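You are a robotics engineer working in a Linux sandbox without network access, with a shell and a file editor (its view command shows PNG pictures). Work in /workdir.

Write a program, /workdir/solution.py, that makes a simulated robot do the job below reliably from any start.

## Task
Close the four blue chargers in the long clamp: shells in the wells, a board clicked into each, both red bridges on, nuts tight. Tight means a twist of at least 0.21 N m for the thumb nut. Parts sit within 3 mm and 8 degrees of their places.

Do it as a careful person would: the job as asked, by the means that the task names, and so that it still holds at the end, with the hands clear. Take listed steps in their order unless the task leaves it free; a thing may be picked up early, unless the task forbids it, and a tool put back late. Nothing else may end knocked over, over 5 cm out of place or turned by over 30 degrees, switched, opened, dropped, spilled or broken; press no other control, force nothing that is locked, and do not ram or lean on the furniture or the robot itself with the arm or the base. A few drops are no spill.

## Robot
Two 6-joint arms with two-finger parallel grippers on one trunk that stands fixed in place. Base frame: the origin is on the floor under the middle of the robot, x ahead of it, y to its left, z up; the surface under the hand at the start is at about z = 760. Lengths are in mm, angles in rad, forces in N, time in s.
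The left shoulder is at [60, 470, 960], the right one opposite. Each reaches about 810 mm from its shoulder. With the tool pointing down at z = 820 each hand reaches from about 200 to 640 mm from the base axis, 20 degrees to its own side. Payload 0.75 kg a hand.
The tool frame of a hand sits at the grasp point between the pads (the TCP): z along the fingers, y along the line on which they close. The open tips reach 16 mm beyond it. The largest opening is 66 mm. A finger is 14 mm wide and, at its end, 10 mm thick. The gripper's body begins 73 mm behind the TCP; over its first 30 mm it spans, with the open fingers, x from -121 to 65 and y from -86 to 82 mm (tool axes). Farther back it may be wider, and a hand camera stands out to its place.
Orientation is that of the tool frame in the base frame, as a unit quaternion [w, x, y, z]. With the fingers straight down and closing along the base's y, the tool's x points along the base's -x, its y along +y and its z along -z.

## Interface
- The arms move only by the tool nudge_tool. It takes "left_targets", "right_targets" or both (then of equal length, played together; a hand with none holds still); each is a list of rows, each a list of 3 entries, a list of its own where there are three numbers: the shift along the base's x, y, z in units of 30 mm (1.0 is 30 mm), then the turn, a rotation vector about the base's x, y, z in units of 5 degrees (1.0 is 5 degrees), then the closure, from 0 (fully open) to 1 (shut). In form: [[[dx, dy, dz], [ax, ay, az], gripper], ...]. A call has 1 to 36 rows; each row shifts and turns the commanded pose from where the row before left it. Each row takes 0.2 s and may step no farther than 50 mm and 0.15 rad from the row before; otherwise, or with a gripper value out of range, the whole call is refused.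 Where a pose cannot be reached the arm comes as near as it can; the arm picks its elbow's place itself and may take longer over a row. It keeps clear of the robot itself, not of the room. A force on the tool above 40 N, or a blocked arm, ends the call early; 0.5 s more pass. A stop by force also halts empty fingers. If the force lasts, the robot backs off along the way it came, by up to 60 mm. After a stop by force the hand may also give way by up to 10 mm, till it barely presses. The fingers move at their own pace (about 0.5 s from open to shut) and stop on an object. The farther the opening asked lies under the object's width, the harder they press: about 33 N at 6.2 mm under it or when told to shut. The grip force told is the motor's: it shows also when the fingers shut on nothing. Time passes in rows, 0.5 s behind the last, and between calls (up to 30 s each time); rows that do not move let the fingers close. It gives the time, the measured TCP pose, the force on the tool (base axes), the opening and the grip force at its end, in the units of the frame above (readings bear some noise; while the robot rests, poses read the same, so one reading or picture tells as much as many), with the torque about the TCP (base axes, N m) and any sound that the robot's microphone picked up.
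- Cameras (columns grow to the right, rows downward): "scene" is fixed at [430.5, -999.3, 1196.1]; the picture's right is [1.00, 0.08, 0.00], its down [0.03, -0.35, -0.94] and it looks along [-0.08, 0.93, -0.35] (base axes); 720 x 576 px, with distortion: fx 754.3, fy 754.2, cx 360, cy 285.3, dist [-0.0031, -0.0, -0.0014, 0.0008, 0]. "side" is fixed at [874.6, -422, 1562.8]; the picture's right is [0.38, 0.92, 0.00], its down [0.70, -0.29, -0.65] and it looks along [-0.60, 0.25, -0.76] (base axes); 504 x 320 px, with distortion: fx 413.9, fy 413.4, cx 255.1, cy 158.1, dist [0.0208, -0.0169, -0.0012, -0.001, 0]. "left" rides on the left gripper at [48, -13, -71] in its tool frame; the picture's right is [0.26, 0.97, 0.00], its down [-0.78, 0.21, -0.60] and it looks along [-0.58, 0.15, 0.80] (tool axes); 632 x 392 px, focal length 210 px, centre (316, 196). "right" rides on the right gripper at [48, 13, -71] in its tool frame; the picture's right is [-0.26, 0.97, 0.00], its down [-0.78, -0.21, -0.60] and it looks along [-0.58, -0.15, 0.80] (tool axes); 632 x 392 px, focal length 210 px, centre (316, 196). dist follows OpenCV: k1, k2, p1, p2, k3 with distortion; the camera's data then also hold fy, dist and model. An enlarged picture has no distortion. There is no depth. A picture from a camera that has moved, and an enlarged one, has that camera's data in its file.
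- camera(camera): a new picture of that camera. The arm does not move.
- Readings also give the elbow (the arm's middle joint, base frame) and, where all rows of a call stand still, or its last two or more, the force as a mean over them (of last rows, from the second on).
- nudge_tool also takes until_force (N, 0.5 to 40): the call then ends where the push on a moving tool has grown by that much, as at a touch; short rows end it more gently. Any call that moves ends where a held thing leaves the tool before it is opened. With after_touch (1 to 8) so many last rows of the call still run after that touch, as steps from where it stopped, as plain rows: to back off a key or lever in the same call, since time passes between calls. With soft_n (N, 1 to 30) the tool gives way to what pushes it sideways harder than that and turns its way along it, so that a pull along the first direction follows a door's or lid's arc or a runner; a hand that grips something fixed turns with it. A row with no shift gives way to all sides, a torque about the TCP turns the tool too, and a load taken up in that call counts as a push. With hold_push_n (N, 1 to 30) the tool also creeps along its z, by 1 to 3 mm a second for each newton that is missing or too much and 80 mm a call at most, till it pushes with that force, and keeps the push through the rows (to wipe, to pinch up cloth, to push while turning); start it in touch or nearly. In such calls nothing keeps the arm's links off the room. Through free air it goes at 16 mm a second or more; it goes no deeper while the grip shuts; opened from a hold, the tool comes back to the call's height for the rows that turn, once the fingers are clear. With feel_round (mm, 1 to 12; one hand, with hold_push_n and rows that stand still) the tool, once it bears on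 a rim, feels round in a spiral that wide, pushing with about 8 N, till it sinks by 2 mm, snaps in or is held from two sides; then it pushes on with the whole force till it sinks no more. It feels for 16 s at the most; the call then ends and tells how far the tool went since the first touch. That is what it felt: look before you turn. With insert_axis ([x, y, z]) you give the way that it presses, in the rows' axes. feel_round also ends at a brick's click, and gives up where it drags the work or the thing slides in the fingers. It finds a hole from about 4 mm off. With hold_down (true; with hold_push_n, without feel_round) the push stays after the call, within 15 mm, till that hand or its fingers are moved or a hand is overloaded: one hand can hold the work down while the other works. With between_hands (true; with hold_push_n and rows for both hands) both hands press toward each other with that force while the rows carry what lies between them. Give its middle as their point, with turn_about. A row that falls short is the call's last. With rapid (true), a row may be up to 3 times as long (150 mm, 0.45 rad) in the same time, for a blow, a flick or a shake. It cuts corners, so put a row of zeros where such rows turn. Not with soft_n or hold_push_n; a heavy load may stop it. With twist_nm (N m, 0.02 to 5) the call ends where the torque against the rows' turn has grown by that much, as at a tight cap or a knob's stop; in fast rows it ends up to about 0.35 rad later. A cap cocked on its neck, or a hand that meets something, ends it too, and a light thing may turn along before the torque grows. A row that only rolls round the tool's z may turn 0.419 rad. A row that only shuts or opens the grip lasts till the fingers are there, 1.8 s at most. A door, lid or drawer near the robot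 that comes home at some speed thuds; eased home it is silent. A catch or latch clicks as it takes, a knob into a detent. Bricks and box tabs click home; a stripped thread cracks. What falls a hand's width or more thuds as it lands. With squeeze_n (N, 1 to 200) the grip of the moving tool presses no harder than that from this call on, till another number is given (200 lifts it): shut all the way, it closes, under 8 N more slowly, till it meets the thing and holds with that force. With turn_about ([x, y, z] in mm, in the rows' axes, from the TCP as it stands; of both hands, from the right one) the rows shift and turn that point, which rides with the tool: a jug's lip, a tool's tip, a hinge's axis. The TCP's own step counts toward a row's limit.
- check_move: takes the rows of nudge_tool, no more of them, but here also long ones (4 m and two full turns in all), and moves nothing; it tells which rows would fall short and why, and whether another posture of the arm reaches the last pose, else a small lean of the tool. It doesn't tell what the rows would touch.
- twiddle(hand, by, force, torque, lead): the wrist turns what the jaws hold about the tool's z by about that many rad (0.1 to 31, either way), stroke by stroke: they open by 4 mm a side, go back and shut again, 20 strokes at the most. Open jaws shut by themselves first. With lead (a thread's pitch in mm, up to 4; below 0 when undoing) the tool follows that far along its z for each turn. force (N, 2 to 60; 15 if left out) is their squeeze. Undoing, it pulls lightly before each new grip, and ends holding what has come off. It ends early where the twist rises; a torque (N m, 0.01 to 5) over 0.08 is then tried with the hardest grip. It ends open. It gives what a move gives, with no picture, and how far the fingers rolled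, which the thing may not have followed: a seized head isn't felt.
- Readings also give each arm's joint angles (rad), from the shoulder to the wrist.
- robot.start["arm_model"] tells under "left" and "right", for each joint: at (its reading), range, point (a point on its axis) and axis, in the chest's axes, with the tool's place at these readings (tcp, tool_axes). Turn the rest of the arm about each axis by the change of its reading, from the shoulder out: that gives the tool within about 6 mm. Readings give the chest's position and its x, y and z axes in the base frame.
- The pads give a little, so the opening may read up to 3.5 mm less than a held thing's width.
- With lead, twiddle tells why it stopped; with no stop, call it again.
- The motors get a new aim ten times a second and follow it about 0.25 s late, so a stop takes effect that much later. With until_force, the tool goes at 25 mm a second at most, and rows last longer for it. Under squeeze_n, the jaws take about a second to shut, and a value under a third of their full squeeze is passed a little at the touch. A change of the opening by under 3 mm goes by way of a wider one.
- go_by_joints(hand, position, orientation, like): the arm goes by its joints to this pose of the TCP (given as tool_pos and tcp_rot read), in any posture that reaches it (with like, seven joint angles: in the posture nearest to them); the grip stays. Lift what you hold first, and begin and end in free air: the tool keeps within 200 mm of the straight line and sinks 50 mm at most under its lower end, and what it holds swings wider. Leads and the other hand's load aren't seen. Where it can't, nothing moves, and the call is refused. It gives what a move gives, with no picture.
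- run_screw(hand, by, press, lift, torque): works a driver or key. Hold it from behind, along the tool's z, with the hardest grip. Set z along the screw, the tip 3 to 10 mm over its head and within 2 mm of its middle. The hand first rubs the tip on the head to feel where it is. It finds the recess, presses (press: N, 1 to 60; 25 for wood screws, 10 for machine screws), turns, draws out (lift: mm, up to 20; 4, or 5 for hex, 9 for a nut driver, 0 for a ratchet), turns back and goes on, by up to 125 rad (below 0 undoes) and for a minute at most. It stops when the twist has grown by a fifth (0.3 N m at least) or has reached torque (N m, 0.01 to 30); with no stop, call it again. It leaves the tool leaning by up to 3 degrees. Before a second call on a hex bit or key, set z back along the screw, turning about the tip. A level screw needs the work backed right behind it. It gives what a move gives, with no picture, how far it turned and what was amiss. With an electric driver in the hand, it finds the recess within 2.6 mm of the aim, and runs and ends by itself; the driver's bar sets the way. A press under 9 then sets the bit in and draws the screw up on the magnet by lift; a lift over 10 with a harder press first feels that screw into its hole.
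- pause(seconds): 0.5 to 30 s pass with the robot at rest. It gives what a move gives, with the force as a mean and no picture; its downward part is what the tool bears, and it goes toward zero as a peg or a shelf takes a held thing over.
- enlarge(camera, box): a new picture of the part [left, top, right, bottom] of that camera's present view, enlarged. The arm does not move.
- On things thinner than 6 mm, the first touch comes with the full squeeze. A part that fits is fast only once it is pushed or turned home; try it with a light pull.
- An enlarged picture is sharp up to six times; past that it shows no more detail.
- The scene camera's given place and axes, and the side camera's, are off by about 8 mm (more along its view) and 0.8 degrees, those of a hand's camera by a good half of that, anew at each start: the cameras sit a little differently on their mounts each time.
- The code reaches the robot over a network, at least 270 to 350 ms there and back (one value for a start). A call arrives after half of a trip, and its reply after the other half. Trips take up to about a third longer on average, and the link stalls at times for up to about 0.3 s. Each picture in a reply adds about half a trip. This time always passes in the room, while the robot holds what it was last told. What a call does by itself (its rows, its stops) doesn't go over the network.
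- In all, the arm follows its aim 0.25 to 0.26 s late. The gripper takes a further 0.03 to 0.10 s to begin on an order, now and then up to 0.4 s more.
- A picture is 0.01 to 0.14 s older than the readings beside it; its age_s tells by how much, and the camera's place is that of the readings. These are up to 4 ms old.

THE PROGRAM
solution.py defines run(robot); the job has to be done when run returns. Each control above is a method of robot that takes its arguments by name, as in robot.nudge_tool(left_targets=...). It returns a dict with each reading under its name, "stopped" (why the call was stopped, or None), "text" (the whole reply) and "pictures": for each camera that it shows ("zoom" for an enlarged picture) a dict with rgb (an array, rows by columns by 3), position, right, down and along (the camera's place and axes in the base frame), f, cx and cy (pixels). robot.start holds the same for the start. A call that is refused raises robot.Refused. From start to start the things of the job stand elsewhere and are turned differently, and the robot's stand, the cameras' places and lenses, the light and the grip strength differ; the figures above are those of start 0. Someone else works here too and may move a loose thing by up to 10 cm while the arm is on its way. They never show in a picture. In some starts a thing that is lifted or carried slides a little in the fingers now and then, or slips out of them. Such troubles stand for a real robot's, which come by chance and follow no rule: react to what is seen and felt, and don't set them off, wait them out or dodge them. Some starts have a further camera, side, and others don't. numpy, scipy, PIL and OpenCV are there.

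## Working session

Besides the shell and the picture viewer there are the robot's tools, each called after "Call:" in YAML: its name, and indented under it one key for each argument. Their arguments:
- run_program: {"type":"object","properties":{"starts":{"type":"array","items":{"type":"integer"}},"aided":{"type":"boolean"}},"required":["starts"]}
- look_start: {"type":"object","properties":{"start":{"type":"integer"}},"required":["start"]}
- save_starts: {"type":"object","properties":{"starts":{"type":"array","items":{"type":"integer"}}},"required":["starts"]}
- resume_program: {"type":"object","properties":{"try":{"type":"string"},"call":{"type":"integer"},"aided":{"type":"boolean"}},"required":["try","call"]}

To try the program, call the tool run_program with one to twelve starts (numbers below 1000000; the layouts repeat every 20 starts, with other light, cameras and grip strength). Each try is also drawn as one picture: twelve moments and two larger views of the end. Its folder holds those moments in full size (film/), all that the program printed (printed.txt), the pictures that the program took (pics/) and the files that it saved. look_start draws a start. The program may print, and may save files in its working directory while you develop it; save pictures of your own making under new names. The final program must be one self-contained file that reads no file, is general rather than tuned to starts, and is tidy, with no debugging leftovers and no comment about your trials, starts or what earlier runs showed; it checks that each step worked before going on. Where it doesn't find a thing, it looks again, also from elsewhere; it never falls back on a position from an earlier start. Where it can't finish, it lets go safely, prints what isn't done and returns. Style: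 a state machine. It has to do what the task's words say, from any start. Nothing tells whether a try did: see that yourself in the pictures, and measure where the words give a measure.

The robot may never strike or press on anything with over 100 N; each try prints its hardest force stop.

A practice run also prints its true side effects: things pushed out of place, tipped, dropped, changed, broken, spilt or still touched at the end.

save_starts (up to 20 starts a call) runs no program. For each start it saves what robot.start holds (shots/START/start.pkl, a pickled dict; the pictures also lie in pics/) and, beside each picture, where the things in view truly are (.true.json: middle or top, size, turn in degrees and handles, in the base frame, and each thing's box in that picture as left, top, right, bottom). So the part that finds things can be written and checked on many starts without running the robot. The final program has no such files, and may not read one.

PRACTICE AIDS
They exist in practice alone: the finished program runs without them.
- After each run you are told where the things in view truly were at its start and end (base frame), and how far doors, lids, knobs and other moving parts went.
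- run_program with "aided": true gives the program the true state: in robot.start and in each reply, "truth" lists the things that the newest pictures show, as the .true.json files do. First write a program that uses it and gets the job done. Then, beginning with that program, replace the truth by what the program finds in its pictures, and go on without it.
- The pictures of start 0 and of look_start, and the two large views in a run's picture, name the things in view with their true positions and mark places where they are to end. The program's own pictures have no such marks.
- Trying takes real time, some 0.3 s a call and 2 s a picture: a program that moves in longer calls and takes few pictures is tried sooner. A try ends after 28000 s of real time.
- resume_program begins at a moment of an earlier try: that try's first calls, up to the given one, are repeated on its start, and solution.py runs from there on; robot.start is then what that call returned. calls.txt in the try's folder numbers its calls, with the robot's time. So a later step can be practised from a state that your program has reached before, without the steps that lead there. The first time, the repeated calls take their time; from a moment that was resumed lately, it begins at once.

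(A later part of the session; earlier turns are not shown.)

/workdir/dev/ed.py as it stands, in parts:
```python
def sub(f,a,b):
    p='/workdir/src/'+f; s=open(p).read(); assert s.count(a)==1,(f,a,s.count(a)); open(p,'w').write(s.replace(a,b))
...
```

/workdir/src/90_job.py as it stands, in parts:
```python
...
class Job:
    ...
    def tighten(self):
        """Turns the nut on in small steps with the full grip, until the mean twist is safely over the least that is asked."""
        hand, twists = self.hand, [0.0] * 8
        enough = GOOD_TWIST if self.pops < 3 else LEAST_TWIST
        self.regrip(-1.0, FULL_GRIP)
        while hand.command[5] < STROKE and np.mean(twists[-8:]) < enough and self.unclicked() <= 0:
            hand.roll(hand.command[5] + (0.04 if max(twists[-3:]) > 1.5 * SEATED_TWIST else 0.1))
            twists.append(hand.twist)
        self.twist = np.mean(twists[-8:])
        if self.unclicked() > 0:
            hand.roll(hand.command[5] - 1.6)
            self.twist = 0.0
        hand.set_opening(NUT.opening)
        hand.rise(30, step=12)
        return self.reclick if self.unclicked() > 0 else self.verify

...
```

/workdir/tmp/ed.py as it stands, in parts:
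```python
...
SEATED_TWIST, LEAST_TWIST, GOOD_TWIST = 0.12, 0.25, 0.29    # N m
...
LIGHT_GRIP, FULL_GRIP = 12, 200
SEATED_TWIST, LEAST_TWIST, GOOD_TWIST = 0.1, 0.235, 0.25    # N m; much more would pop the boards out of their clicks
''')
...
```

```bash
cd /workdir; cat src/50_hand.py src/60_survey.py src/70_bench.py
```

```text
# ------------------------------------------------------------------ a hand and its camera


class Hand(Arm):
    """An arm with the camera that rides on it."""

    def __init__(self, link, name):
        super().__init__(link, name)
        self.told_mount = invert(self.told) @ Shot(link.robot.start["pictures"][name]).pose
        self.mount = self.told_mount
        self.load = None

    def placing(self, pose):
        """The tool's pose that puts the load at this pose."""
        return pose @ invert(self.load.local)

    def check_hold(self):
        if self.opening < self.load.kind.half[0]:
            part, self.load = self.load, None
            raise Trouble(f"the {part.kind.name} has slipped out of the fingers")

    def holds_askew(self):
        """Whether the load's axis is too far from the wrist's to be turned about it."""
        return lean_of(self.load.local @ DOWN) > 5 or norm(self.load.local[:2, 3]) > 3.5

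    def picture(self):
        return self.link.call("camera", camera=self.name)["pictures"][self.name]

    def close_up(self, pixel):
        """A shot of what lies round this pixel, three times enlarged."""
        x, y = np.clip(pixel, [105, 65], [525, 325]).astype(int).tolist()
        reply = self.link.call("enlarge", camera=self.name, box=[x - 105, y - 65, x + 105, y + 65])
        return self.develop(reply["pictures"]["zoom"])

    def develop(self, picture):
        shot = Shot(picture)
        shot.hand, shot.joints = self, self.joints_at(shot.pose @ invert(self.told_mount))
        self.situate(shot)
        for body in finger_corners(self.opening):
            shot.cover(carry(shot.tool, body))
        return shot

    def situate(self, shot):
        shot.tool = self.pose_at(shot.joints + self.offsets)
        shot.pose = shot.tool @ self.mount

    def find_mount(self, pictures):
        """How the camera truly sits on the hand, from the fingers in these pictures."""
        shot = Shot(pictures[0])
        shot.rgb = np.mean([60 * np.log(p["rgb"] + np.float32(10)) for p in pictures], axis=0)
        shot.pose = self.told_mount
        model = finger_outline(self.opening)
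        moves = moves_about(shot.pose, span(10, 1), span(10, 1), span(20, 2), [0], [0], [0])
        tool = shot.search(model, np.eye(4), moves)
        fit = shot.fit(model, tool, shot.pose, [3, 3, 6, 0.25, 0.25, 0.25], expected=np.eye(4))
        return fit._replace(pose=invert(fit.pose) @ self.told_mount)


class Atlas:
    """A Kalman filter over both arms' joint offsets, their cameras' mounts and the two fixtures' places."""

    SLOTS = {"right": np.arange(12), "left": np.arange(12, 24), "clamp": np.arange(24, 27), "tray": np.arange(27, 30)}
    OFFSET_SPREAD = [1.0, 1.0, 1.0, 2.5, 2.5, 2.5]
    FIT_SPREAD = [0.3, 0.3, 0.4, 0.1, 0.15, 0.05]
    DRIFT = 0.1     # degrees of offset that a radian of joint travel may bring

    def __init__(self, hands):
        self.hands, self.known, self.seen_at = hands, set(), {}
        self.state = np.zeros(30)
        self.spread = np.diag(np.square((self.OFFSET_SPREAD + [3, 3, 6, 0.25, 0.25, 0.25]) * 2 + [100, 100, 30] * 2))

    def pose(self, fixture, state=None):
        x, y, yaw = (self.state if state is None else state)[self.SLOTS[fixture.name]]
        return shift(x, y, TABLE + fixture.height) @ turn(z=yaw)

    def reset(self, slots, values, covariance):
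        self.state[slots] = values
        self.spread[slots], self.spread[:, slots] = 0, 0
        self.spread[np.ix_(slots, slots)] = covariance
        self.publish()

    def set_mount(self, hand, fit):
        self.reset(self.SLOTS[hand.name][6:], as_vector(invert(hand.told_mount) @ fit.pose), invert(fit.information))

    def set_place(self, fixture, pose):
        self.reset(self.SLOTS[fixture.name], [*pose[:2, 3], heading(pose)], np.diag(np.square([60, 60, 20])))
        self.known.add(fixture)

    def loosen(self, fixture):
        """Allows for a loose fixture's having been nudged."""
        slots = self.SLOTS[fixture.name]
        self.spread[slots, slots] += np.square([3, 3, 1.5])

    def publish(self):
        for hand in self.hands:
            own = self.state[self.SLOTS[hand.name]]
            hand.offsets, hand.mount = np.radians(own[:6]), hand.told_mount @ as_pose(own[6:])

    def linearise(self, shot, fixture, pose, state):
        """How far from the given pose the fixture should appear in the shot, and the slopes of that."""
        hand, slots = shot.hand, self.SLOTS[shot.hand.name]

        def apparent(values):
            camera = hand.pose_at(shot.joints + np.radians(values[slots[:6]])) @ hand.told_mount
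            camera = camera @ as_pose(values[slots[6:]])
            return as_vector(invert(pose) @ shot.pose @ invert(camera) @ self.pose(fixture, values))

        here, slopes = apparent(state), np.zeros((6, 30))
        for slot in (*slots, *self.SLOTS[fixture.name]):
            slopes[:, slot] = (apparent(state + 0.01 * np.eye(30)[slot]) - here) / 0.01
        return here, slopes

    def doubt(self, shot, fixture):
        """The covariance of where the fixture will appear in the shot."""
        slots = self.SLOTS[shot.hand.name][:6]
        travel = abs(shot.joints - self.seen_at.get(shot.hand.name, shot.joints)).sum()
        self.spread[slots, slots] += self.DRIFT ** 2 * travel
        self.seen_at[shot.hand.name] = shot.joints
        slopes = self.linearise(shot, fixture, self.pose(fixture), self.state)[1]
        return slopes @ self.spread @ slopes.T + np.diag(np.square(self.FIT_SPREAD))

    def learn(self, shot, fixture, fit):
        """Takes in a fit of the fixture, unless it is too far from what was expected."""
        noise = 4 * invert(fit.information) + np.diag(np.square(self.FIT_SPREAD))
        state = self.state
        for _ in range(3):
            here, slopes = self.linearise(shot, fixture, fit.pose, state)
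            surprise = slopes @ (state - self.state) - here
            weights = invert(slopes @ self.spread @ slopes.T + noise)
            gain = self.spread @ slopes.T @ weights
            state = self.state + gain @ surprise
        if surprise @ weights @ surprise > 60:
            return False
        self.state, self.spread = state, self.spread - gain @ slopes @ self.spread
        self.publish()
        shot.hand.situate(shot)
        return True


# ------------------------------------------------------------------ finding things from afar

CELL = 2.0
PLAN_X, PLAN_Y = np.arange(170, 660, CELL), np.arange(-640, 480, CELL)


def plan_view(shot, height):
    """The picture laid on a level plane, and where that plane is seen steeply enough."""
    points = lattice(PLAN_X, PLAN_Y, [TABLE + height]).reshape(len(PLAN_X), len(PLAN_Y), 3)
    pixels = shot.project(points)
    steep = norm(points[..., :2] - shot.eye[:2], axis=2) < 1.5 * (shot.eye[2] - TABLE - height)
    return sample(shot.rgb, pixels) + 1, (sample(shot.free, pixels) > 0.9) & steep


def stencil(half, margin, yaw):
    """Masks of a turned rectangle and of the margin round it."""
    steps = span(norm(half) + margin, CELL)
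    local = carry(turn(z=-yaw), lattice(steps, steps, [0]))[:, :2].reshape(len(steps), len(steps), 2)
    beyond = (abs(local) - half).max(2)
    inside, around = beyond < 0, (beyond > 2) & (beyond < margin)
    return (inside / inside.sum()).astype(np.float32), (around / around.sum()).astype(np.float32)


def matches(shot, kind, yaws, count):
    """The poses on the table at which the shot best shows a patch of the kind's size and colour."""
    rgb, seen = plan_view(shot, kind.height)
    evidence = (np.clip(kind.colour(rgb), -1, 1) * seen).astype(np.float32)
    scores = []
    for yaw in yaws:
        inside, around = stencil(kind.half, 14, yaw)
        scores.append(cv2.filter2D(evidence, -1, inside - around, borderType=cv2.BORDER_CONSTANT) / 2)
    best, poses = np.max(scores, axis=0), []
    while len(poses) < count and best.max() > 0.35:
        i, j = np.unravel_index(best.argmax(), best.shape)
        yaw = yaws[np.argmax([score[i, j] for score in scores])]
        poses.append(shift(PLAN_X[i], PLAN_Y[j], TABLE + kind.height) @ turn(z=yaw))
        cv2.circle(best, (int(j), int(i)), int(max(kind.half[0], 25) / CELL), -1, -1)
    return poses


# ------------------------------------------------------------------ what lies where

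PLAY_IN_GRIP = (0.4, 5, 5, 8, 0.4, 0.6)     # between the pads a part can slide and swivel


def shows(shot, kind, fit, least_support):
    """Whether a fitted outline has the edges, the hole and the colour of its kind."""
    if fit.support < least_support or fit.count < 0.3 * len(kind.outline):
        return False
    if kind.hole is not None and shot.fit(kind.hole, fit.pose, fit.pose, [0.1] * 6, reaches=(2,)).support < 0.5:
        return False
    patches = carry(fit.pose, lattice(span(2, 1), np.add.outer([kind.patch, -kind.patch], span(2, 1)).ravel(), [0]))
    colours = kind.colour(sample(shot.rgb, shot.project(patches)) + 1)[shot.sees(patches)]
    return bool(np.sum(colours + 0.4) >= 0)


def by_prongs(shot, pose):
    """A held shell's pose, corrected by the prongs' heads where they show on its floor; they tell its swivel best."""
    heads, eye = PRONG_HEADS[:, :3], carry(invert(pose), shot.eye)
    at_rim = heads + (eye - heads) * heads[:, 2:] / (heads[:, 2:] - eye[2])
    prongs = PRONG_HEADS[np.all(abs(at_rim[:, :2]) < [7, 13], axis=1)]
    if len(prongs) < 9:
        return pose
    close = shot.hand.close_up(shot.project(pose[:3, 3]))
    close.uncover()
    better = close.fit(SHELL_RIM, pose, pose, PLAY_IN_GRIP, reaches=(6, 4)).pose
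    better = close.search(prongs, better, moves_about(better, [0], [0], [0], span(8, 0.25), span(1, 0.5), [0]))
    better = close.fit(np.vstack([SHELL_RIM, prongs]), better, better, PLAY_IN_GRIP, reaches=(4, 3)).pose
    return better if close.fit(prongs, better, better, [0.01] * 6, reaches=(2,)).support > 0.5 else pose


class Bench:
    """What is known of the fixtures and the parts, kept up from the hands' pictures."""

    def __init__(self, hands):
        self.atlas = Atlas(hands)
        self.parts = [Part(pocket.kind, TRAY, pocket.local) for pocket in TRAY_POCKETS]
        self.fitted = []        # the parts that are in their final places
        self.spots = []         # places on the mat, each with how far round it the mat is bare

    def frame_of(self, carrier):
        if isinstance(carrier, Hand):
            return carrier.pose
        return self.atlas.pose(carrier) if carrier else np.eye(4)

    def pose(self, part):
        return self.frame_of(part.carrier) @ part.local

    def place(self, part, carrier, pose):
        part.carrier, part.local = carrier, invert(self.frame_of(carrier)) @ pose

    def pick_up(self, part, hand, pose):
        """Books a part as held; the pads draw it to their middle and square it up."""
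        self.place(part, hand, pose)
        x, _, z = part.local[:3, 3]
        axis = part.local[:3, 2]
        part.local = shift(x, 0, z) @ turn(y=np.degrees(np.arctan2(-axis[0], -axis[2]))) @ invert(ACROSS)
        hand.load = part

    def put_down(self, hand, carrier, pose):
        self.place(hand.load, carrier, pose)
        hand.load = None

    def located(self, part):
        return part.carrier not in (CLAMP, TRAY) or part.carrier in self.atlas.known

    def still_at(self, part, pose):
        return self.located(part) and norm(gap(pose, self.pose(part))[:3]) < 20

    def occupant(self, seat):
        return next((part for part in self.parts if part.kind is seat.kind and part.carrier is seat.carrier
                     and norm(part.local[:2, 3] - seat.local[:2, 3]) < 20), None)

    def spares(self, seat):
        """The parts whose place is known and that may be brought to a seat; one that sits badly in it comes first."""
        if not self.located(seat):
            return []
        parts = [part for part in self.parts if part.kind is seat.kind and part not in self.fitted and self.located(part)]
        return [self.occupant(seat)] if self.occupant(seat) else parts

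    def blocks(self, *left_out):
        blocks = [fixture.body(self.atlas.pose(fixture)) for fixture in self.atlas.known]
        if CLAMP in self.atlas.known:
            clamp = self.atlas.pose(CLAMP)
            blocks += [block(clamp @ shift(y=y), POST_HALF, 0, STUD_TOP) for y in POSTS]
            blocks.append(block(clamp, TAB_HALF, -CLAMP.height, TAB_HEIGHT - CLAMP.height))
        return blocks + [part.kind.body(self.pose(part)) for part in self.parts
                         if part not in left_out and self.located(part)]

    def outline(self, fixture):
        if fixture is CLAMP:
            return CLAMP.outline
        return np.vstack([TRAY.outline] + [
            placed(pocket.local, pocket.kind.outline[::2]) if self.occupant(pocket)
            else placed(shift(*pocket.local[:2, 3]), EMPTY_POCKETS[pocket.kind]) for pocket in TRAY_POCKETS])

    def observe(self, shot):
        """Learns from the fixtures in a shot. The tray is loose: if it does not show where it was, it is sought anew."""
        for fixture in (CLAMP, TRAY):
            if fixture in self.atlas.known and self.follow(shot, fixture):
                continue
            if fixture is TRAY:
                self.atlas.known.discard(TRAY)
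            self.discover(shot, fixture)

    def follow(self, shot, fixture):
        """Fits a fixture near its known place; false if enough of it is in view and does not fit."""
        expected = self.atlas.pose(fixture)
        outline = shot.exposed(self.outline(fixture), expected, self.blocks())
        if len(shot.visible(outline, expected)) < 50:
            return True
        doubt = self.atlas.doubt(shot, fixture)
        x, y, z, _, _, yaw = np.clip(2.5 * np.sqrt(np.diag(doubt)), [6, 6, 0, 0, 0, 0], [28, 28, 8, 0, 0, 3])
        step = max(x, y, 12) / 12
        moves = moves_about(expected, span(x, step), span(y, step), span(z, 4), [0], [0], span(yaw, 1.5))
        pose = shot.search(outline, expected, moves, width=1.5 * step ** 0.5)
        fit = shot.fit(outline, pose, expected, 4 * doubt, reaches=(7, 5, 3, 2), expected=expected)
        return fit.support > 0.6 and self.atlas.learn(shot, fixture, fit)

    def discover(self, shot, fixture):
        outline, fits = self.outline(fixture), []
        for pose in matches(shot, fixture, np.arange(-42, 43, 6), 2):
            moves = moves_about(pose, span(8, 2.6), span(24, 3), span(20, 10), [0], [0], span(3, 3))
            pose = shot.search(outline, pose, moves, width=2.5)
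            fits.append(shot.fit(outline, pose, pose, [20, 20, 15, 3, 3, 5], reaches=(10, 7, 5, 3, 2)))
        ends = lattice([0], [-fixture.half[1], fixture.half[1]], [0])
        fits = [fit for fit in fits if fit.support > 0.8 and fit.count > 0.6 * len(fixture.outline)
                and shot.sees(carry(fit.pose, ends)).any()]
        if not fits:
            return False
        fit = max(fits, key=lambda fit: fit.support * fit.count)
        if fixture not in self.atlas.known:
            self.atlas.set_place(fixture, fit.pose)
        return self.atlas.learn(shot, fixture, fit)

    def measure(self, shot, kind, expected, reach, spread, part, least_support):
        """The pose of a part that is within reach of where it is expected, or None."""
        edges = shot.exposed(kind.edges(carry(invert(expected), shot.eye)), expected, self.blocks(part))
        moves = moves_about(expected, span(reach, 1), span(reach, 1), [0], [0], [0], span(min(reach, 6), 3))
        fit = shot.fit(edges, shot.search(edges, expected, moves), expected, spread, expected=expected)
        return fit.pose if shows(shot, kind, fit, least_support) else None

    def confirm(self, shot, part, reach, spread):
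        """Corrects a resting part's pose from the shot; tells whether it is there."""
        pose = self.measure(shot, part.kind, self.pose(part), reach, spread, part, part.kind.least_support)
        if pose is not None:
            self.place(part, part.carrier, pose)
        return pose is not None

    def upturned(self, shot, nut):
        """Whether the shot shows a nut with its boss up."""
        return self.measure(shot, UPTURNED_NUT, self.pose(nut), 10, NUT.play, nut, 0.75) is not None

    def confirm_load(self, shot):
        """Corrects how the load lies between the pads; tells whether it is seen."""
        hand, kind, expected = shot.hand, shot.hand.load.kind, self.pose(shot.hand.load)
        shot.uncover()
        shot.cover(carry(shot.tool, finger_corners(hand.opening)[hand.side < 0]), margin=0.5)
        edges, pivot = kind.edges(carry(invert(expected), shot.eye)), expected @ shift(z=-6)
        moves = moves_about(pivot, [0], span(max(kind.half[1] / 3, 10), 1), span(16, 1), span(20, 4), [0], [0])
        fit = shot.fit(edges, shot.search(edges, expected, moves), pivot, PLAY_IN_GRIP, expected=expected)
        if len(kind.foot) and carry(invert(fit.pose), shot.eye)[1] > 28:
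            edges = np.vstack([edges, kind.foot])
            fit = shot.fit(edges, fit.pose, pivot, PLAY_IN_GRIP, reaches=(7, 4, 3, 2), expected=expected)
        seen = shows(shot, kind, fit, kind.least_support)
        if seen:
            self.place(hand.load, hand, by_prongs(shot, fit.pose) if kind is SHELL else fit.pose)
        return seen

    def recount(self, shot, kind):
        """Adds the parts of a kind that the shot shows in pockets that were thought empty."""
        for pocket in TRAY_POCKETS:
            if pocket.kind is kind and TRAY in self.atlas.known and not self.occupant(pocket):
                if self.measure(shot, kind, self.pose(pocket), 2, [1, 1, 0.5, 0.5, 0.5, 2], None, 0.7) is not None:
                    self.parts.append(Part(kind, TRAY, pocket.local))

    def on_mat(self, shot, kind, pose):
        """Whether a part at this pose would lie clear of all that is known, with mostly mat round it."""
        ring = carry(upright(pose), np.vstack([rectangle(np.add(kind.half, margin), -kind.height, 4, GREEN)[:, :3]
                                               for margin in (8, 16)]))
        green = green_by(sample(shot.rgb, shot.project(ring)), 1.08)
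        seen = shot.sees(ring) & in_sight(ring, shot.eye, self.blocks() + [kind.body(pose)])
        return clearance([pose[:3, 3]], self.blocks()) > 8.5 and 2 * green[seen].sum() > seen.sum()

    def spot(self, shot, kind, within=np.inf):
        """Adds the parts of a kind that the shot shows on the table, within this distance from under the hand."""
        circular = kind.half[0] == kind.half[1]
        yaws, spread = ([0], [6, 6, 1, 6, 6, 0.1]) if circular else (np.arange(-90, 90, 7.5), [8, 8, 1, 1, 1, 6])
        guesses = sorted(range(-75, 91, 15), key=abs) if kind is EDGEWISE_NUT else [0]
        for patch, guess in product(matches(shot, kind, yaws, 4), guesses):
            if norm(gap(shot.tool, patch)[:2]) < within and clearance([patch[:3, 3]], self.blocks()) > 8.5:
                pose = self.measure(shot, kind, patch @ turn(z=guess), 8, spread, None, 0.75)
                if pose is not None and self.on_mat(shot, kind, pose):
                    self.parts.append(Part(kind, None, pose))

    def take_stock(self, shot):
        """Adds the loose parts and the bare places that the shot shows."""
        for kind in (BRIDGE, NUT):
            self.spot(shot, kind)
        rgb, seen = plan_view(shot, 0)
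        bare = seen & green_by(rgb, 1.2) & (PLAN_X > 190)[:, None]
        room = cv2.distanceTransform(bare.astype(np.uint8), cv2.DIST_L2, 5) * CELL
        self.spots += [(PLAN_X[i], PLAN_Y[j], room[i, j]) for i, j in np.argwhere(room > 40) if i % 10 == j % 10 == 0]
```

```bash
cd /workdir; cat src/80_plans.py; cat dev/build.sh; cat dev/ed.py; cat dev/x10.py; cat dev/opt.py; cat dev/harness.py
```

```text
# ------------------------------------------------------------------ choosing hands and grips

HOVER = 26.0                # a held part waits this far over the mouth of its seat
TILTS = range(0, 41, 4)     # a hand reaches farther with its fingers leaning outward
RELAY_COST = 14.0           # in degrees of tilt

Plan = namedtuple("Plan", "cost hand part spin grip seat")


def gripping(kind, tilt=0.0, along=0.0):
    """The tool's pose on a part: closing across it, the camera toward its +y."""
    return shift(0, along, -kind.bite / 3) @ turn(x=tilt) @ ACROSS @ shift(z=2 / 3 * kind.bite - TIP_Z)


def facing(hand):
    """Seats are taken so that the hand leans, and its camera looks, toward the other hand's side."""
    return turn(z=0 if hand.name == "right" else 180)


def tipping(height, start, end):
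    """The tool's way as it tips a part about a point at this height over the mat, from one lean to another."""
    return [shift(z=height) @ turn(*lean) @ ACROSS @ shift(-TIP_X, 0, 5 - TIP_Z) for lean in np.linspace(start, end, 6)]


# A bridge falls flat once it is past its tipping point; a nut is first stood on its rim and then set on its boss.
RIGHTINGS = {EDGEWISE_BRIDGE: [tipping(17, (0, 0), (0, 42))],
             EDGEWISE_NUT: [tipping(14, (30, 0), (-46, 0))],
             UPTURNED_NUT: [tipping(height, (30, 0), (-46, 0)) for height in (10.5, 14)]}


class Planner:
    def __init__(self, bench, right, left):
        self.bench, self.right, self.left = bench, right, left

    def strain(self, hand, tool, kind, blocks):
        """What speaks against a pose of the tool: infinite if it is out of reach or meets something."""
        lifted = shift(z=35) @ tool
        if not (hand.reaches(tool) and hand.reaches(lifted)):
            return np.inf
        room = clearance(carry(tool, hand_surface(kind.opening)), blocks)
        return 4 * max(6 - room, 0) + 0.8 * max(22 - hand.stretch(lifted), 0) if room > -2 else np.inf

    def end_strain(self, hand, seat, grip, blocks):
        return self.strain(hand, self.bench.pose(seat) @ shift(z=seat.leeway) @ facing(hand) @ grip, seat.kind, blocks)

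    def moves(self, hand, part, seats):
        """The ways in which one hand can bring a part to one of the seats."""
        kind, pose, blocks = part.kind, self.bench.pose(part), self.bench.blocks(part)
        spins = [turn(z=spin) @ facing(hand) for spin in kind.spins]
        for tilt in TILTS:
            ways = []
            for along in (0, -15, 15, -30, 30) if kind is BRIDGE else (0,):
                grip = gripping(kind, tilt, along)
                starts = [self.strain(hand, pose @ spin @ grip, kind, blocks)
                          + abs(wrap(heading(pose @ spin @ facing(hand)))) / 100 for spin in spins]
                for seat in seats if min(starts) < np.inf else ():
                    if not (tilt and seat in NUT_SEATS):
                        cost = tilt + abs(along) / 2 + min(starts) + self.end_strain(hand, seat, grip, blocks)
                        ways += [Plan(cost, hand, part, spins[np.argmin(starts)], grip, seat)] * int(cost < np.inf)
            yield from ways
            if len({way.seat for way in ways if way.cost < tilt + 6}) == len(seats):
                return

    def onward_cost(self, rest, seat):
        stand_in = Part(rest.kind, rest.carrier, rest.local)
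        return min((way.cost for way in self.moves(self.right, stand_in, [seat])), default=np.inf)

    def bare_spots(self, kind, *near):
        """The places on the mat with room for a part, the nearest first."""
        roomy = {(x, y) for x, y, room in self.bench.spots if room > kind.half[1] + 12}
        return sorted(roomy, key=lambda spot: norm(np.subtract(spot, near)))

    def rests(self, kind):
        """Where a part can be left for another grip."""
        seats = [rest for rest in RESTS if rest.kind is kind and self.bench.located(rest)]
        if kind in (BRIDGE, NUT):
            nearest = self.bare_spots(kind, 300, -200 if kind is NUT else 0)
            seats += [Seat(kind, None, shift(x, y, TABLE + kind.height), 0) for x, y in nearest[:4]]
        return [rest for rest in seats if not self.bench.occupant(rest)]

    def turning_places(self, hand, part):
        """Places on the bare mat where the hand has room to right a fallen part, with its wrist well bent throughout."""
        kind, blocks = part.kind, self.bench.blocks(part)
        for (x, y), yaw in product(self.bare_spots(kind, 300, -300 * hand.side)[:40:2], range(0, 360, 30)):
            place = shift(x, y, TABLE) @ turn(z=yaw)
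            tools = [place @ facing(hand) @ tool for tool in RIGHTINGS[kind][0]]
            if all(hand.joints_at(tool)[4] > 0.4 and self.strain(hand, tool, kind, blocks) == 0 for tool in tools):
                yield Seat(kind, None, place @ shift(z=kind.height), 0)

    def salvage(self, seat):
        """The best move that brings a fallen part to where it can be righted; None if there is none."""
        fallen = [part for part in self.bench.parts if part.kind in FALLEN.get(seat.kind, ())]
        ways = [way for hand, part in product((self.right, self.left), fallen)
                for place in islice(self.turning_places(hand, part), 3) for way in self.moves(hand, part, [place])]
        return min(ways, key=lambda way: way.cost, default=None)

    def route(self, seat):
        """The best next move toward filling the seat, directly or by way of a rest; None if there is none."""
        spares = self.bench.spares(seat)
        ways = [way for hand in (self.right, self.left)[:1 + (seat.kind is SHELL)] for part in spares
                for way in self.moves(hand, part, [seat])]
        if spares and min((way.cost for way in ways), default=np.inf) > 24:
            onward = {rest: self.onward_cost(rest, seat) for rest in self.rests(seat.kind) if rest is not seat}
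            rests = [rest for rest, cost in onward.items() if cost < np.inf]
            for hand, part in product((self.left, self.right), spares if rests else ()):
                if hand is self.left or part.carrier is None:
                    ways += [way._replace(cost=RELAY_COST + max(way.cost, onward[way.seat]) + way.cost / 10)
                             for way in self.moves(hand, part, rests)]
        return min(ways, key=lambda way: way.cost) if ways else self.salvage(seat)

    def detour(self, plan, seat):
        """The plan for a part that is already held, changed to end at a rest on its way to the seat; or None."""
        blocks = self.bench.blocks(plan.part)
        ways = [plan._replace(cost=self.end_strain(plan.hand, rest, plan.grip, blocks) + self.onward_cost(rest, seat),
                              seat=rest) for rest in self.rests(seat.kind)]
        return min((way for way in ways if way.cost < np.inf), key=lambda way: way.cost, default=None)

    def forecast(self, seats):
        """The cost of filling these seats in this order."""
        parts, fitted, total = self.bench.parts, self.bench.fitted, 0.0
        self.bench.parts, self.bench.fitted = [replace(part) for part in parts], []
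        for seat in seats:
            for _ in range(3):
                plan = self.route(seat)
                total += plan.cost if plan else 1000
                if plan:
                    plan.part.carrier, plan.part.local = plan.seat.carrier, plan.seat.local
                if plan and plan.seat is seat:
                    self.bench.fitted.append(plan.part)
                    break
        self.bench.parts, self.bench.fitted = parts, fitted
        return total

    def well_order(self):
        """A leaning hand wants empty wells behind it, but the well nearest the tray may be needed as a rest."""
        return min((SHELL_SEATS, SHELL_SEATS[1:] + SHELL_SEATS[:1]), key=self.forecast)


#!/bin/bash
# build.sh [experiment files]: concatenates the sources with the harness
cd /workdir; cat src/*.py "$@" dev/harness.py > solution.py; python3 -m py_compile solution.py
def sub(f,a,b):
    p='/workdir/src/'+f; s=open(p).read(); assert s.count(a)==1,(f,a,s.count(a)); open(p,'w').write(s.replace(a,b))
def between(f,a,b,new):
    p='/workdir/src/'+f; s=open(p).read(); assert s.count(a)==1,(a,s.count(a)); i=s.index(a); j=s.index(b,i); open(p,'w').write(s[:i]+new+s[j:])
G,A,P,S,H,V,B,L,J='10_geometry.py 20_arm.py 30_pictures.py 40_shapes.py 50_hand.py 60_survey.py 70_bench.py 80_plans.py 90_job.py'.split()
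# practice drops: parts are dropped over the mat and must be found and righted again
_sv=Job.survey; _drops=[]; _rng=np.random.default_rng(); MOST_TROUBLES=30
def survey(job):
    r=_sv(job); job.open_seats[:]=[NUT_SEATS[1]]; return r
Job.survey=survey
_bring=Job.bring; _ch=Job.choose
def _tilts(job,name,at):
    T=[t for t in job.link.latest.get('truth',[]) if name in t['name']]
    return min(((round(norm(np.subtract(t['centre'][:2],at))),t['tilt'],t['centre'],t['yaw']) for t in T),default=None)
def choose(job):
    if getattr(job,'only',None) is not None:   # forget the other part of the kind, but keep it as an obstacle
        for p in job.bench.parts:
            if p.carrier is None and p.kind in (NUT,BRIDGE) and any(norm(p.local[:2,3]-o)<25 for o in job.only) and p not in job.bench.fitted: job.bench.fitted.append(p)
    return _ch(job)
def bring(job,*a):
    h=job.hand; kind=job.plan.part.kind
    if job.plan.seat not in JOB: return _bring(job)
    if getattr(job,'only',None) is None: job.only=[p.local[:2,3] for p in job.bench.parts if p.carrier is None and p.kind is kind]
    if _drops: _drops[-1]+='ok'
    if len(_drops) in (5,) and kind is NUT:
        job.open_seats[:]=[BRIDGE_SEATS[1]]; job.only=None
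    if len(_drops)>=9: raise _End
    x,y=job.planner.bare_spots(BRIDGE,300,-300)[_rng.integers(6)]
    job.travel(vantage(x,y,900,0,heading(h.pose@DOWN)))
    b=np.degrees(np.arctan2(y+470,x-60))
    goal=shift(x,y,_rng.uniform(885,900))@(turn(z=b+90)@turn(y=-_rng.uniform(60,85)) if kind is NUT else turn(z=b)@turn(x=_rng.uniform(55,75)))@DOWN
    h.sweep(shift(z=20)@goal); h.sweep(goal); h.set_opening(45); h.load=None
    job.travel(vantage(x,y,905,0,0)); job.hand.picture(); t=_tilts(job,kind.name,(x,y)); print('DROP',kind.name,t)
    _drops.append(f'{kind.name[0]}{t and t[1]}'); job.troubles=0
    raise Trouble('dropped for practice')
bring.__name__='bring'; Job.bring=bring; Job.choose=choose
_main=main
def main(robot):
    try: _main(robot)
    finally: _print(*_drops)
STOP=()


# ---- development harness
import pickle as _pickle, time as _time, os as _os
np.set_printoptions(precision=2, suppress=True, linewidth=200)
_OFF = globals().get('_OFF', 0)
class _End(BaseException): pass
class _Spy:
    """Logs every call; with REPLAY=(run folder, calls) first answers from that run's log."""
    def __init__(s, robot, replay):
        s._r = robot; s.Refused = robot.Refused; s.log = []; s.n = 0; s.old = []; s.start = robot.start
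        if replay:
            s.dir = '/workdir/runs/' + replay[0]; s.old = _pickle.load(open(s.dir + '/log.pkl', 'rb'))[:replay[1] + 1]
            s.start = s._fill(s.old[0][2])
        s.log.append(('start', {}, s._strip(s.start)))
    def _fill(s, r):
        return {**r, 'pictures': {c: {**p, 'rgb': cv2.imread(s.dir + '/' + p['file'])[:, :, ::-1]} for c, p in r['pictures'].items()}}
    def _strip(s, r):
        out = {k: v for k, v in r.items() if k != 'pictures'}; out['pictures'] = {}
        for c, p in r.get('pictures', {}).items():
            s.n += 1; f = f'p{s.n:03d}.png'
            if not _OFF: cv2.imwrite(f, np.ascontiguousarray(p['rgb'][:, :, ::-1]))
            out['pictures'][c] = {**{k: v for k, v in p.items() if k != 'rgb'}, 'file': f}
            p['file'] = f
        return out
    @property
    def live(s): return len(s.log) >= len(s.old)
    def __getattr__(s, name):
        def f(**k):
            if not s.live:
                was, k, r = s.old[len(s.log)]; assert was == name, (len(s.log), was, name); r = s._fill(r)
            elif _OFF: raise _End
            else: r = getattr(s._r, name)(**k)
            s.log.append((name, k, s._strip(r))); return r
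        return f
_print = print
def print(*a, **k):
    if _OFF: return _print(*a, **k)
    if not SPY.live: return
    with open('trace.txt', 'a') as f: _print(f'[{len(SPY.log) - 1}]', *a, file=f)
    if str(a[0]).startswith(('Not', 'Done')): _print(f'[{len(SPY.log) - 1}]', ' '.join(map(str, a))[:110])
_run = globals().get('run')
def run(robot):
    global SPY
    SPY = spy = _Spy(robot, globals().get('REPLAY')); t0 = _time.time()
    try: (globals().get('main') or _run)(spy)
    except _End: pass
    finally:
        if not _OFF: _pickle.dump(spy.log, open('log.pkl', 'wb'))
        _print('real time', round(_time.time() - t0), 'calls', len(spy.log) - 1, 'pics', spy.n)
```

```bash
cd /workdir/dev; cat > /tmp/e.py <<'EOF'
from ed import *
sub(J,"SEATED_TWIST, LEAST_TWIST, GOOD_TWIST = 0.1, 0.235, 0.25    # N m; much more would pop the boards out of their clicks",
"SEATED_TWIST, LEAST_TWIST, GOOD_TWIST = 0.1, 0.235, 0.27    # N m as read, with room for the wrist's friction")
sub(J,"        enough = GOOD_TWIST if self.pops < 3 else LEAST_TWIST\n","        enough = max(GOOD_TWIST - 0.004 * self.pops, LEAST_TWIST)\n")
EOF
PYTHONPATH=. python3 /tmp/e.py; cd ..; cat dev/trace.py; dev/build.sh dev/opt.py dev/trace.py dev/x10.py; ls runs | tail -3
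```

```text
# ---- development tracing and checkpoints
import io as _io, sys as _sys, types as _types
_CONST = {f'{n}{i}': o for n in ('JOB', 'RESTS') for i, o in enumerate(globals()[n])}
_CONST.update({k.name: k for k in (CLAMP, TRAY, SHELL, BOARD, BRIDGE, NUT, UPTURNED_NUT, EDGEWISE_NUT, EDGEWISE_BRIDGE)})
def _dump(job):
    ids = {id(o): n for n, o in _CONST.items()}; ids[id(job.link.robot)] = 'robot'
    class P(_pickle.Pickler):
        def persistent_id(s, o):
            if isinstance(o, type) and globals().get(o.__name__) is o and o.__module__ == Job.__module__: return 'class:' + o.__name__
            return ids.get(id(o))
    keep = job.link.latest; job.link.latest = None; f = _io.BytesIO(); P(f).dump(job.__dict__); job.link.latest = keep; return f.getvalue()
def _restore(job, data):
    class U(_pickle.Unpickler):
        def persistent_load(s, n): return job.link.robot if n == 'robot' else globals()[n[6:]] if n.startswith('class:') else _CONST[n]
    d = U(_io.BytesIO(data)).load(); job.__dict__.update(pops=0, silent_presses=0); job.__dict__.update(d)
def _v(v, d=1): return '(' + ' '.join(f'{x:.{d}f}' for x in v) + ')'
VERBOSE = globals().get('VERBOSE', 1); _steps = []; POINTS = {}
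def _wrap(cls, name, after=None, before=None):
    f = getattr(cls, name)
    def g(s, *a, **k):
        b = before(s, *a, **k) if before else None
        r = f(s, *a, **k)
        if after: after(s, r, b, *a, **k)
        return r
    g.__name__ = name; setattr(cls, name, g)
def _lower_before(h, goal, point, mouth, **k): _steps.clear(); h._g = (goal, point, mouth)
def _lower_after(h, r, b, goal, point, mouth, **k):
    h._g = None; print(f'   lower n{len(_steps)} met={r}', *_steps[-(12 if VERBOSE > 1 else 7):])
def _steer_after(h, r, b, *a):
    if getattr(h, '_g', None):
        e = -gap(h.pose @ h._g[1], h._g[0]); _steps.append(f'[{e[0]:.1f} {e[1]:.1f} z{e[2]:.1f} F{h.force[2]:.0f}{" " + str(h.link.latest["heard"]) if h.link.latest.get("heard") else ""}]')
_wrap(Arm, 'lower', _lower_after, _lower_before); _wrap(Arm, 'steer', _steer_after)
def _show_fit(s, r, b, model, pose, *a, **k): s.last = r if not any(model is k.hole for k in (BOARD, NUT, UPTURNED_NUT)) or not hasattr(s, 'last') else s.last
_wrap(Shot, 'fit', _show_fit)
_wrap(Bench, 'confirm', lambda s, r, b, shot, part, *a, **k: print(f'   confirm p{SPY.n} {part.kind.name} {r} s{shot.last.support:.2f}/{shot.last.count} moved', _v(as_vector(invert(b) @ s.pose(part))), 'at', _v(part.local[:3, 3]), 'notray' * (TRAY not in s.atlas.known)), lambda s, shot, part, *a, **k: s.pose(part))
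_wrap(Bench, 'confirm_load', lambda s, r, b, shot: print(f'   load p{SPY.n} {r} s{shot.last.support:.2f}/{shot.last.count} slid', _v(as_vector(invert(b) @ shot.hand.load.local)), f'w{shot.hand.opening}', 'notray' * (TRAY not in s.atlas.known)), lambda s, shot: shot.hand.load.local)
def _state(name):
    f = getattr(Job, name)
    def g(job, *a):
        if not a: POINTS[len(SPY.log) - 1, name] = _dump(job)
        if name in globals().get('STOP', ()) and SPY.moved: raise _End
        SPY.moved = True
        if name == 'approach':
            p = job.plan; print(f'== {len(JOB) - len(job.open_seats)} {p.part.kind.name} {p.hand.name} cost {p.cost:.0f} tilt {lean_of(p.grip @ DOWN):.0f} along {p.grip[1, 3]:.0f} from', _v(job.bench.pose(p.part)[:3, 3], 0), 'to', p.seat.carrier and p.seat.carrier.name, _v(p.seat.local[:3, 3], 0))
        elif VERBOSE > 1 or name in ('search', 'divert', 'straddle', 'turn_over', 'reclick', 'give_up', 'finish'): print(' >', name)
        return f(job, *a)
    g.__name__ = name; setattr(Job, name, g)
for _n in 'choose search look_below approach grasp bring divert insert release turn_over click thread straddle screw tighten reclick verify give_up finish'.split():
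    if hasattr(Job, _n): _state(_n)
def _call_after(s, r, b, control, **k):
    if control == 'twiddle': print('   twiddle', k['by'], {x: r.get(x) for x in ('fingers rolled', 'strokes', 'stopped', 'heard', 'right_width', 't')})
    elif r.get('heard') and r['heard'] != 'snap': print('   heard', r['heard'])
_wrap(Link, 'call', _call_after)
def _roll_after(h, r, b, angle, *a, **k): _rolls.append(f'{h.twist*100:.0f}' if abs(angle+STROKE)>.01 else '|')
_rolls = []; _wrap(Arm, 'roll', _roll_after)
def _rolls_out(job, r, b):
    if r.__name__ != 'screw': print('   rolls', job.strokes, *_rolls[-45:], f'twist {job.twist:.3f}', 'grip', max(r.get('right_finger_force', 0) for _, _, r in SPY.log[-12:])); _rolls.clear()
for _n in ('screw', 'tighten'): _wrap(Job, _n, _rolls_out)
_wrap(Bench, 'follow', lambda s, r, b, shot, f: r or print(f'   missed p{SPY.n} {f.name} s{shot.last.support:.2f}/{shot.last.count}'))
def main(robot):
    SPY.moved = False
    try:
        if 'RESUME' not in globals(): return Job(robot).run()
        folder, call, name = RESUME; old = _pickle.load(open(f'/workdir/runs/{folder}/log.pkl', 'rb')); points = _pickle.load(open(f'/workdir/runs/{folder}/points.pkl', 'rb'))
        POINTS.update({k: v for k, v in points.items() if k[0] < call})
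        SPY.log = old[:call + 1]; SPY.n = sum(len(r['pictures']) for _, _, r in SPY.log)
        job = Job.__new__(Job); job.link = Link(robot); _restore(job, points[call, name])
        job.link.latest = [r for _, _, r in SPY.log if 'right_tool_pos' in r][-1]
        job.survey = getattr(job, globals().get('ENTER', name)); _d = _dump
        def first(): del job.survey; return getattr(job, globals().get('ENTER', name))
        job.survey = first; job.run()
    finally:
        if not _OFF: _pickle.dump(POINTS, open('points.pkl', 'wb'))
_bp = by_prongs
def by_prongs(shot, pose):
    r = _bp(shot, pose)
    if r is not pose: print('   zoom', _v(as_vector(invert(pose) @ r)))
    return r
039_start1014
039_start1016
039_start1018
```

Call:
run_program:
  starts: [100,110,113,115]
  aided: true

```text
start 100: the program ran to its end; ended at 697 s after 369 calls; force stops 0; side effects: none; picture: runs/040_start100/film.png
truly, at the start (base frame, mm): blue shell middle [457.0, 19.0, 793.0], turned -87.0 degrees; blue shell middle [460.0, -41.0, 793.0], turned -87.0 degrees; blue shell middle [463.0, -101.0, 793.0], turned -87.0 degrees; blue shell middle [466.0, -160.0, 793.0], turned -87.0 degrees; red bridge middle [536.0, -129.0, 767.0], turned -73.0 degrees; red bridge middle [313.0, 7.0, 767.0], turned 101.0 degrees; tested board middle [403.0, 17.0, 791.0], turned -87.0 degrees; tested board middle [406.0, -43.0, 791.0], turned -87.0 degrees; tested board middle [409.0, -103.0, 791.0], turned -87.0 degrees; tested board middle [412.0, -163.0, 791.0], turned -87.0 degrees; thumb nut middle [383.0, -379.0, 768.0], turned -62.0 degrees; thumb nut middle [390.0, -282.0, 768.0], turned 133.0 degrees; grey kit tray middle [434.0, -72.0, 774.0],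 turned -87.0 degrees; test button middle [594.0, 22.0, 787.0], slid to -0.0 (shut 0.0, open 3.0); tester power button middle [594.0, -25.0, 787.0], slid to -0.0 (shut 0.0, open 3.0); usb test plug middle [553.0, -75.0, 764.0], turned -90.0 degrees
truly, at the end (base frame, mm): blue shell middle [457.0, 19.0, 793.0], turned -87.0 degrees; blue shell middle [460.0, -41.0, 793.0], turned -87.0 degrees; blue shell middle [463.0, -101.0, 793.0], turned -87.0 degrees; blue shell middle [466.0, -160.0, 793.0], turned -87.0 degrees; red bridge middle [536.0, -129.0, 767.0], turned -73.0 degrees; red bridge middle [313.0, 7.0, 767.0], turned 101.0 degrees; tested board middle [403.0, 17.0, 791.0], turned -87.0 degrees; tested board middle [406.0, -43.0, 791.0], turned -87.0 degrees; tested board middle [409.0, -103.0, 791.0], turned -87.0 degrees; tested board middle [412.0, -163.0, 791.0], turned -87.0 degrees; thumb nut middle [316.0, -397.0, 774.0], turned 16.0 degrees; thumb nut middle [390.0, -282.0, 768.0], turned 133.0 degrees; screw tub middle [540.0, 400.0, 888.0], turned -90.0 degrees; rubber stamp middle [540.0, 550.0, 889.0], turned -90.0 degrees; sponge middle [680.0, 400.0, 866.0]
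truly, parts that move: test button slides from 0 (shut) to 3 (open) mm: -0 at the start, -0 to -0 on the way, -0 at the end; tester power button slides from 0 (shut) to 3 (open) mm: -0 at the start, -0 to -0 on the way, -0 at the end; flux remover bottle trigger turns from 0 (shut) to 20 (open) degrees: -0 at the start, -0 to -0 on the way, -0 at the end
[369] Not done: 1 x nut.
n180ok n180ok n180ok n90
real time 783 calls 369 pics 72

start 110: the program ran to its end; ended at 1170 s after 647 calls; force stops 0; side effects: bridge is still touched; bridge nut was dropped, not set down; bridge was dropped, not set down; picture: runs/040_start110/film.png
truly, at the start (base frame, mm): blue shell middle [415.0, 142.0, 793.0], turned -94.0 degrees; blue shell middle [410.0, 82.0, 793.0], turned -94.0 degrees; blue shell middle [406.0, 22.0, 793.0], turned -94.0 degrees; blue shell middle [402.0, -38.0, 793.0], turned -94.0 degrees; red bridge middle [273.0, 130.0, 767.0], turned -74.0 degrees; red bridge middle [296.0, -165.0, 767.0], turned 130.0 degrees; tested board middle [361.0, 145.0, 791.0], turned -94.0 degrees; tested board middle [357.0, 86.0, 791.0], turned -94.0 degrees; tested board middle [352.0, 26.0, 791.0], turned -94.0 degrees; tested board middle [348.0, -34.0, 791.0], turned -94.0 degrees; thumb nut middle [288.0, -384.0, 768.0], turned 153.0 degrees; thumb nut middle [504.0, -207.0, 768.0], turned -32.0 degrees; grey kit tray middle [381.0, 54.0, 774.0], turned -94.0 degrees; tester power button middle [544.0, 75.0, 787.0], slid to -0.0 (shut 0.0, open 3.0); test button middle [544.0, 122.0, 787.0], slid to -0.0 (shut 0.0, open 3.0); usb test plug middle [503.0, 25.0, 764.0], turned -90.0 degrees
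truly, at the end (base frame, mm): blue shell middle [415.0, 142.0, 793.0], turned -94.0 degrees; blue shell middle [410.0, 82.0, 793.0], turned -94.0 degrees; blue shell middle [406.0, 22.0, 793.0], turned -94.0 degrees; blue shell middle [402.0, -38.0, 793.0], turned -94.0 degrees; red bridge middle [273.0, 130.0, 767.0], turned -74.0 degrees; red bridge middle [253.0, -249.0, 773.0], turned -148.0 degrees; tested board middle [361.0, 145.0, 791.0], turned -94.0 degrees; tested board middle [357.0, 86.0, 791.0], turned -94.0 degrees; tested board middle [352.0, 26.0, 791.0], turned -94.0 degrees; tested board middle [348.0, -34.0, 791.0], turned -94.0 degrees; thumb nut middle [288.0, -384.0, 768.0], turned 153.0 degrees; thumb nut middle [292.0, -262.0, 768.0], turned -142.0 degrees; grey kit tray middle [381.0, 54.0, 774.0], turned -94.0 degrees; screw tub middle [490.0, 500.0, 888.0], turned -90.0 degrees; fitted charger board middle [591.0, -166.0, 770.0], turned -50.0 degrees; charger middle [600.0, -158.0, 770.0], turned -50.0 degrees
truly, parts that move: tester power button slides from 0 (shut) to 3 (open) mm: -0 at the start, -0 to -0 on the way, -0 at the end; test button slides from 0 (shut) to 3 (open) mm: -0 at the start, -0 to -0 on the way, -0 at the end
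n180ok n180okok n0ok n180ok n0ok n0ok b180ok b180ok b180ok
real time 1286 calls 647 pics 92

start 113: the program ran to its end; ended at 883 s after 482 calls; force stops 0; side effects: bridge is still touched; bridge was dropped, not set down; bridge nut was dropped, not set down; picture: runs/040_start113/film.png
truly, at the start (base frame, mm): blue shell middle [401.0, 96.0, 793.0], turned -90.0 degrees; blue shell middle [401.0, 36.0, 793.0], turned -90.0 degrees; blue shell middle [401.0, -24.0, 793.0], turned -90.0 degrees; blue shell middle [401.0, -84.0, 793.0], turned -90.0 degrees; red bridge middle [270.0, 141.0, 767.0], turned 62.0 degrees; red bridge middle [271.0, -31.0, 767.0], turned 67.0 degrees; tested board middle [347.0, 96.0, 791.0], turned -90.0 degrees; tested board middle [347.0, 36.0, 791.0], turned -90.0 degrees; tested board middle [347.0, -24.0, 791.0], turned -90.0 degrees; tested board middle [347.0, -84.0, 791.0], turned -90.0 degrees; thumb nut middle [471.0, -99.0, 768.0], turned -150.0 degrees; thumb nut middle [332.0, -245.0, 768.0], turned -43.0 degrees; grey kit tray middle [374.0, 6.0, 774.0], turned -90.0 degrees; tester power button middle [544.0, 75.0, 787.0], slid to -0.0 (shut 0.0, open 3.0); test button middle [544.0, 122.0, 787.0], slid to -0.0 (shut 0.0, open 3.0); usb test plug middle [503.0, 25.0, 764.0], turned -90.0 degrees
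truly, at the end (base frame, mm): blue shell middle [401.0, 96.0, 793.0], turned -90.0 degrees; blue shell middle [401.0, 36.0, 793.0], turned -90.0 degrees; blue shell middle [401.0, -24.0, 793.0], turned -90.0 degrees; blue shell middle [401.0, -84.0, 793.0], turned -90.0 degrees; red bridge middle [270.0, 141.0, 767.0], turned 62.0 degrees; red bridge middle [281.0, -355.0, 774.0], turned 24.0 degrees; tested board middle [347.0, 96.0, 791.0], turned -90.0 degrees; tested board middle [347.0, 36.0, 791.0], turned -90.0 degrees; tested board middle [347.0, -24.0, 791.0], turned -90.0 degrees; tested board middle [347.0, -84.0, 791.0], turned -90.0 degrees; thumb nut middle [319.0, -387.0, 768.0], turned -114.0 degrees; thumb nut middle [332.0, -245.0, 768.0], turned -43.0 degrees; screw tub middle [490.0, 500.0, 888.0], turned -90.0 degrees; closing jig middle [630.0, -280.0, 781.0], turned -90.0 degrees; fitted charger board middle [591.0, -166.0, 770.0], turned -50.0 degrees; charger middle [600.0, -158.0, 770.0], turned -50.0 degrees
truly, parts that move: tester power button slides from 0 (shut) to 3 (open) mm: -0 at the start, -0 to -0 on the way, -0 at the end; test button slides from 0 (shut) to 3 (open) mm: -0 at the start, -0 to -0 on the way, -0 at the end
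n180ok n90ok n180ok n0ok n0ok n0ok b0ok b180ok b180ok
real time 1002 calls 482 pics 74

start 115: the program ran to its end; ended at 1232 s after 681 calls; force stops 0; side effects: bridge is still touched; bridge nut was dropped, not set down; picture: runs/040_start115/film.png
truly, at the start (base frame, mm): blue shell middle [419.0, 114.0, 793.0], turned -84.0 degrees; blue shell middle [425.0, 54.0, 793.0], turned -84.0 degrees; blue shell middle [432.0, -5.0, 793.0], turned -84.0 degrees; blue shell middle [439.0, -65.0, 793.0], turned -84.0 degrees; red bridge middle [264.0, 83.0, 767.0], turned -107.0 degrees; red bridge middle [368.0, 209.0, 767.0], turned -7.0 degrees; tested board middle [365.0, 108.0, 791.0], turned -84.0 degrees; tested board middle [372.0, 48.0, 791.0], turned -84.0 degrees; tested board middle [378.0, -11.0, 791.0], turned -84.0 degrees; tested board middle [385.0, -71.0, 791.0], turned -84.0 degrees; thumb nut middle [305.0, -396.0, 768.0], turned -85.0 degrees; thumb nut middle [286.0, -63.0, 768.0], turned -89.0 degrees; grey kit tray middle [402.0, 22.0, 774.0], turned -84.0 degrees; usb test plug middle [503.0, 25.0, 764.0], turned -90.0 degrees; tester power button middle [544.0, 75.0, 787.0], slid to -0.0 (shut 0.0, open 3.0); test button middle [544.0, 122.0, 787.0], slid to -0.0 (shut 0.0, open 3.0)
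truly, at the end (base frame, mm): blue shell middle [419.0, 114.0, 793.0], turned -84.0 degrees; blue shell middle [425.0, 54.0, 793.0], turned -84.0 degrees; blue shell middle [432.0, -5.0, 793.0], turned -84.0 degrees; blue shell middle [439.0, -65.0, 793.0], turned -84.0 degrees; red bridge middle [281.0, -332.0, 776.0], turned -179.0 degrees; red bridge middle [368.0, 209.0, 767.0], turned -7.0 degrees; tested board middle [365.0, 108.0, 791.0], turned -84.0 degrees; tested board middle [372.0, 48.0, 791.0], turned -84.0 degrees; tested board middle [378.0, -11.0, 791.0], turned -84.0 degrees; tested board middle [385.0, -71.0, 791.0], turned -84.0 degrees; thumb nut middle [298.0, -292.0, 768.0], turned 116.0 degrees; thumb nut middle [286.0, -63.0, 768.0], turned -89.0 degrees; screw tub middle [490.0, 500.0, 888.0], turned -90.0 degrees; fitted charger board middle [591.0, -166.0, 770.0], turned -50.0 degrees; closing jig middle [630.0, -280.0, 781.0], turned -90.0 degrees; charger middle [600.0, -158.0, 770.0], turned -50.0 degrees
truly, parts that move: tester power button slides from 0 (shut) to 3 (open) mm: -0 at the start, -0 to -0 on the way, -0 at the end; test button slides from 0 (shut) to 3 (open) mm: -0 at the start, -0 to -0 on the way, -0 at the end
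n0ok n180ok n180ok n180ok n90ok n180ok b0ok b180ok b0ok
real time 1364 calls 681 pics 91
```

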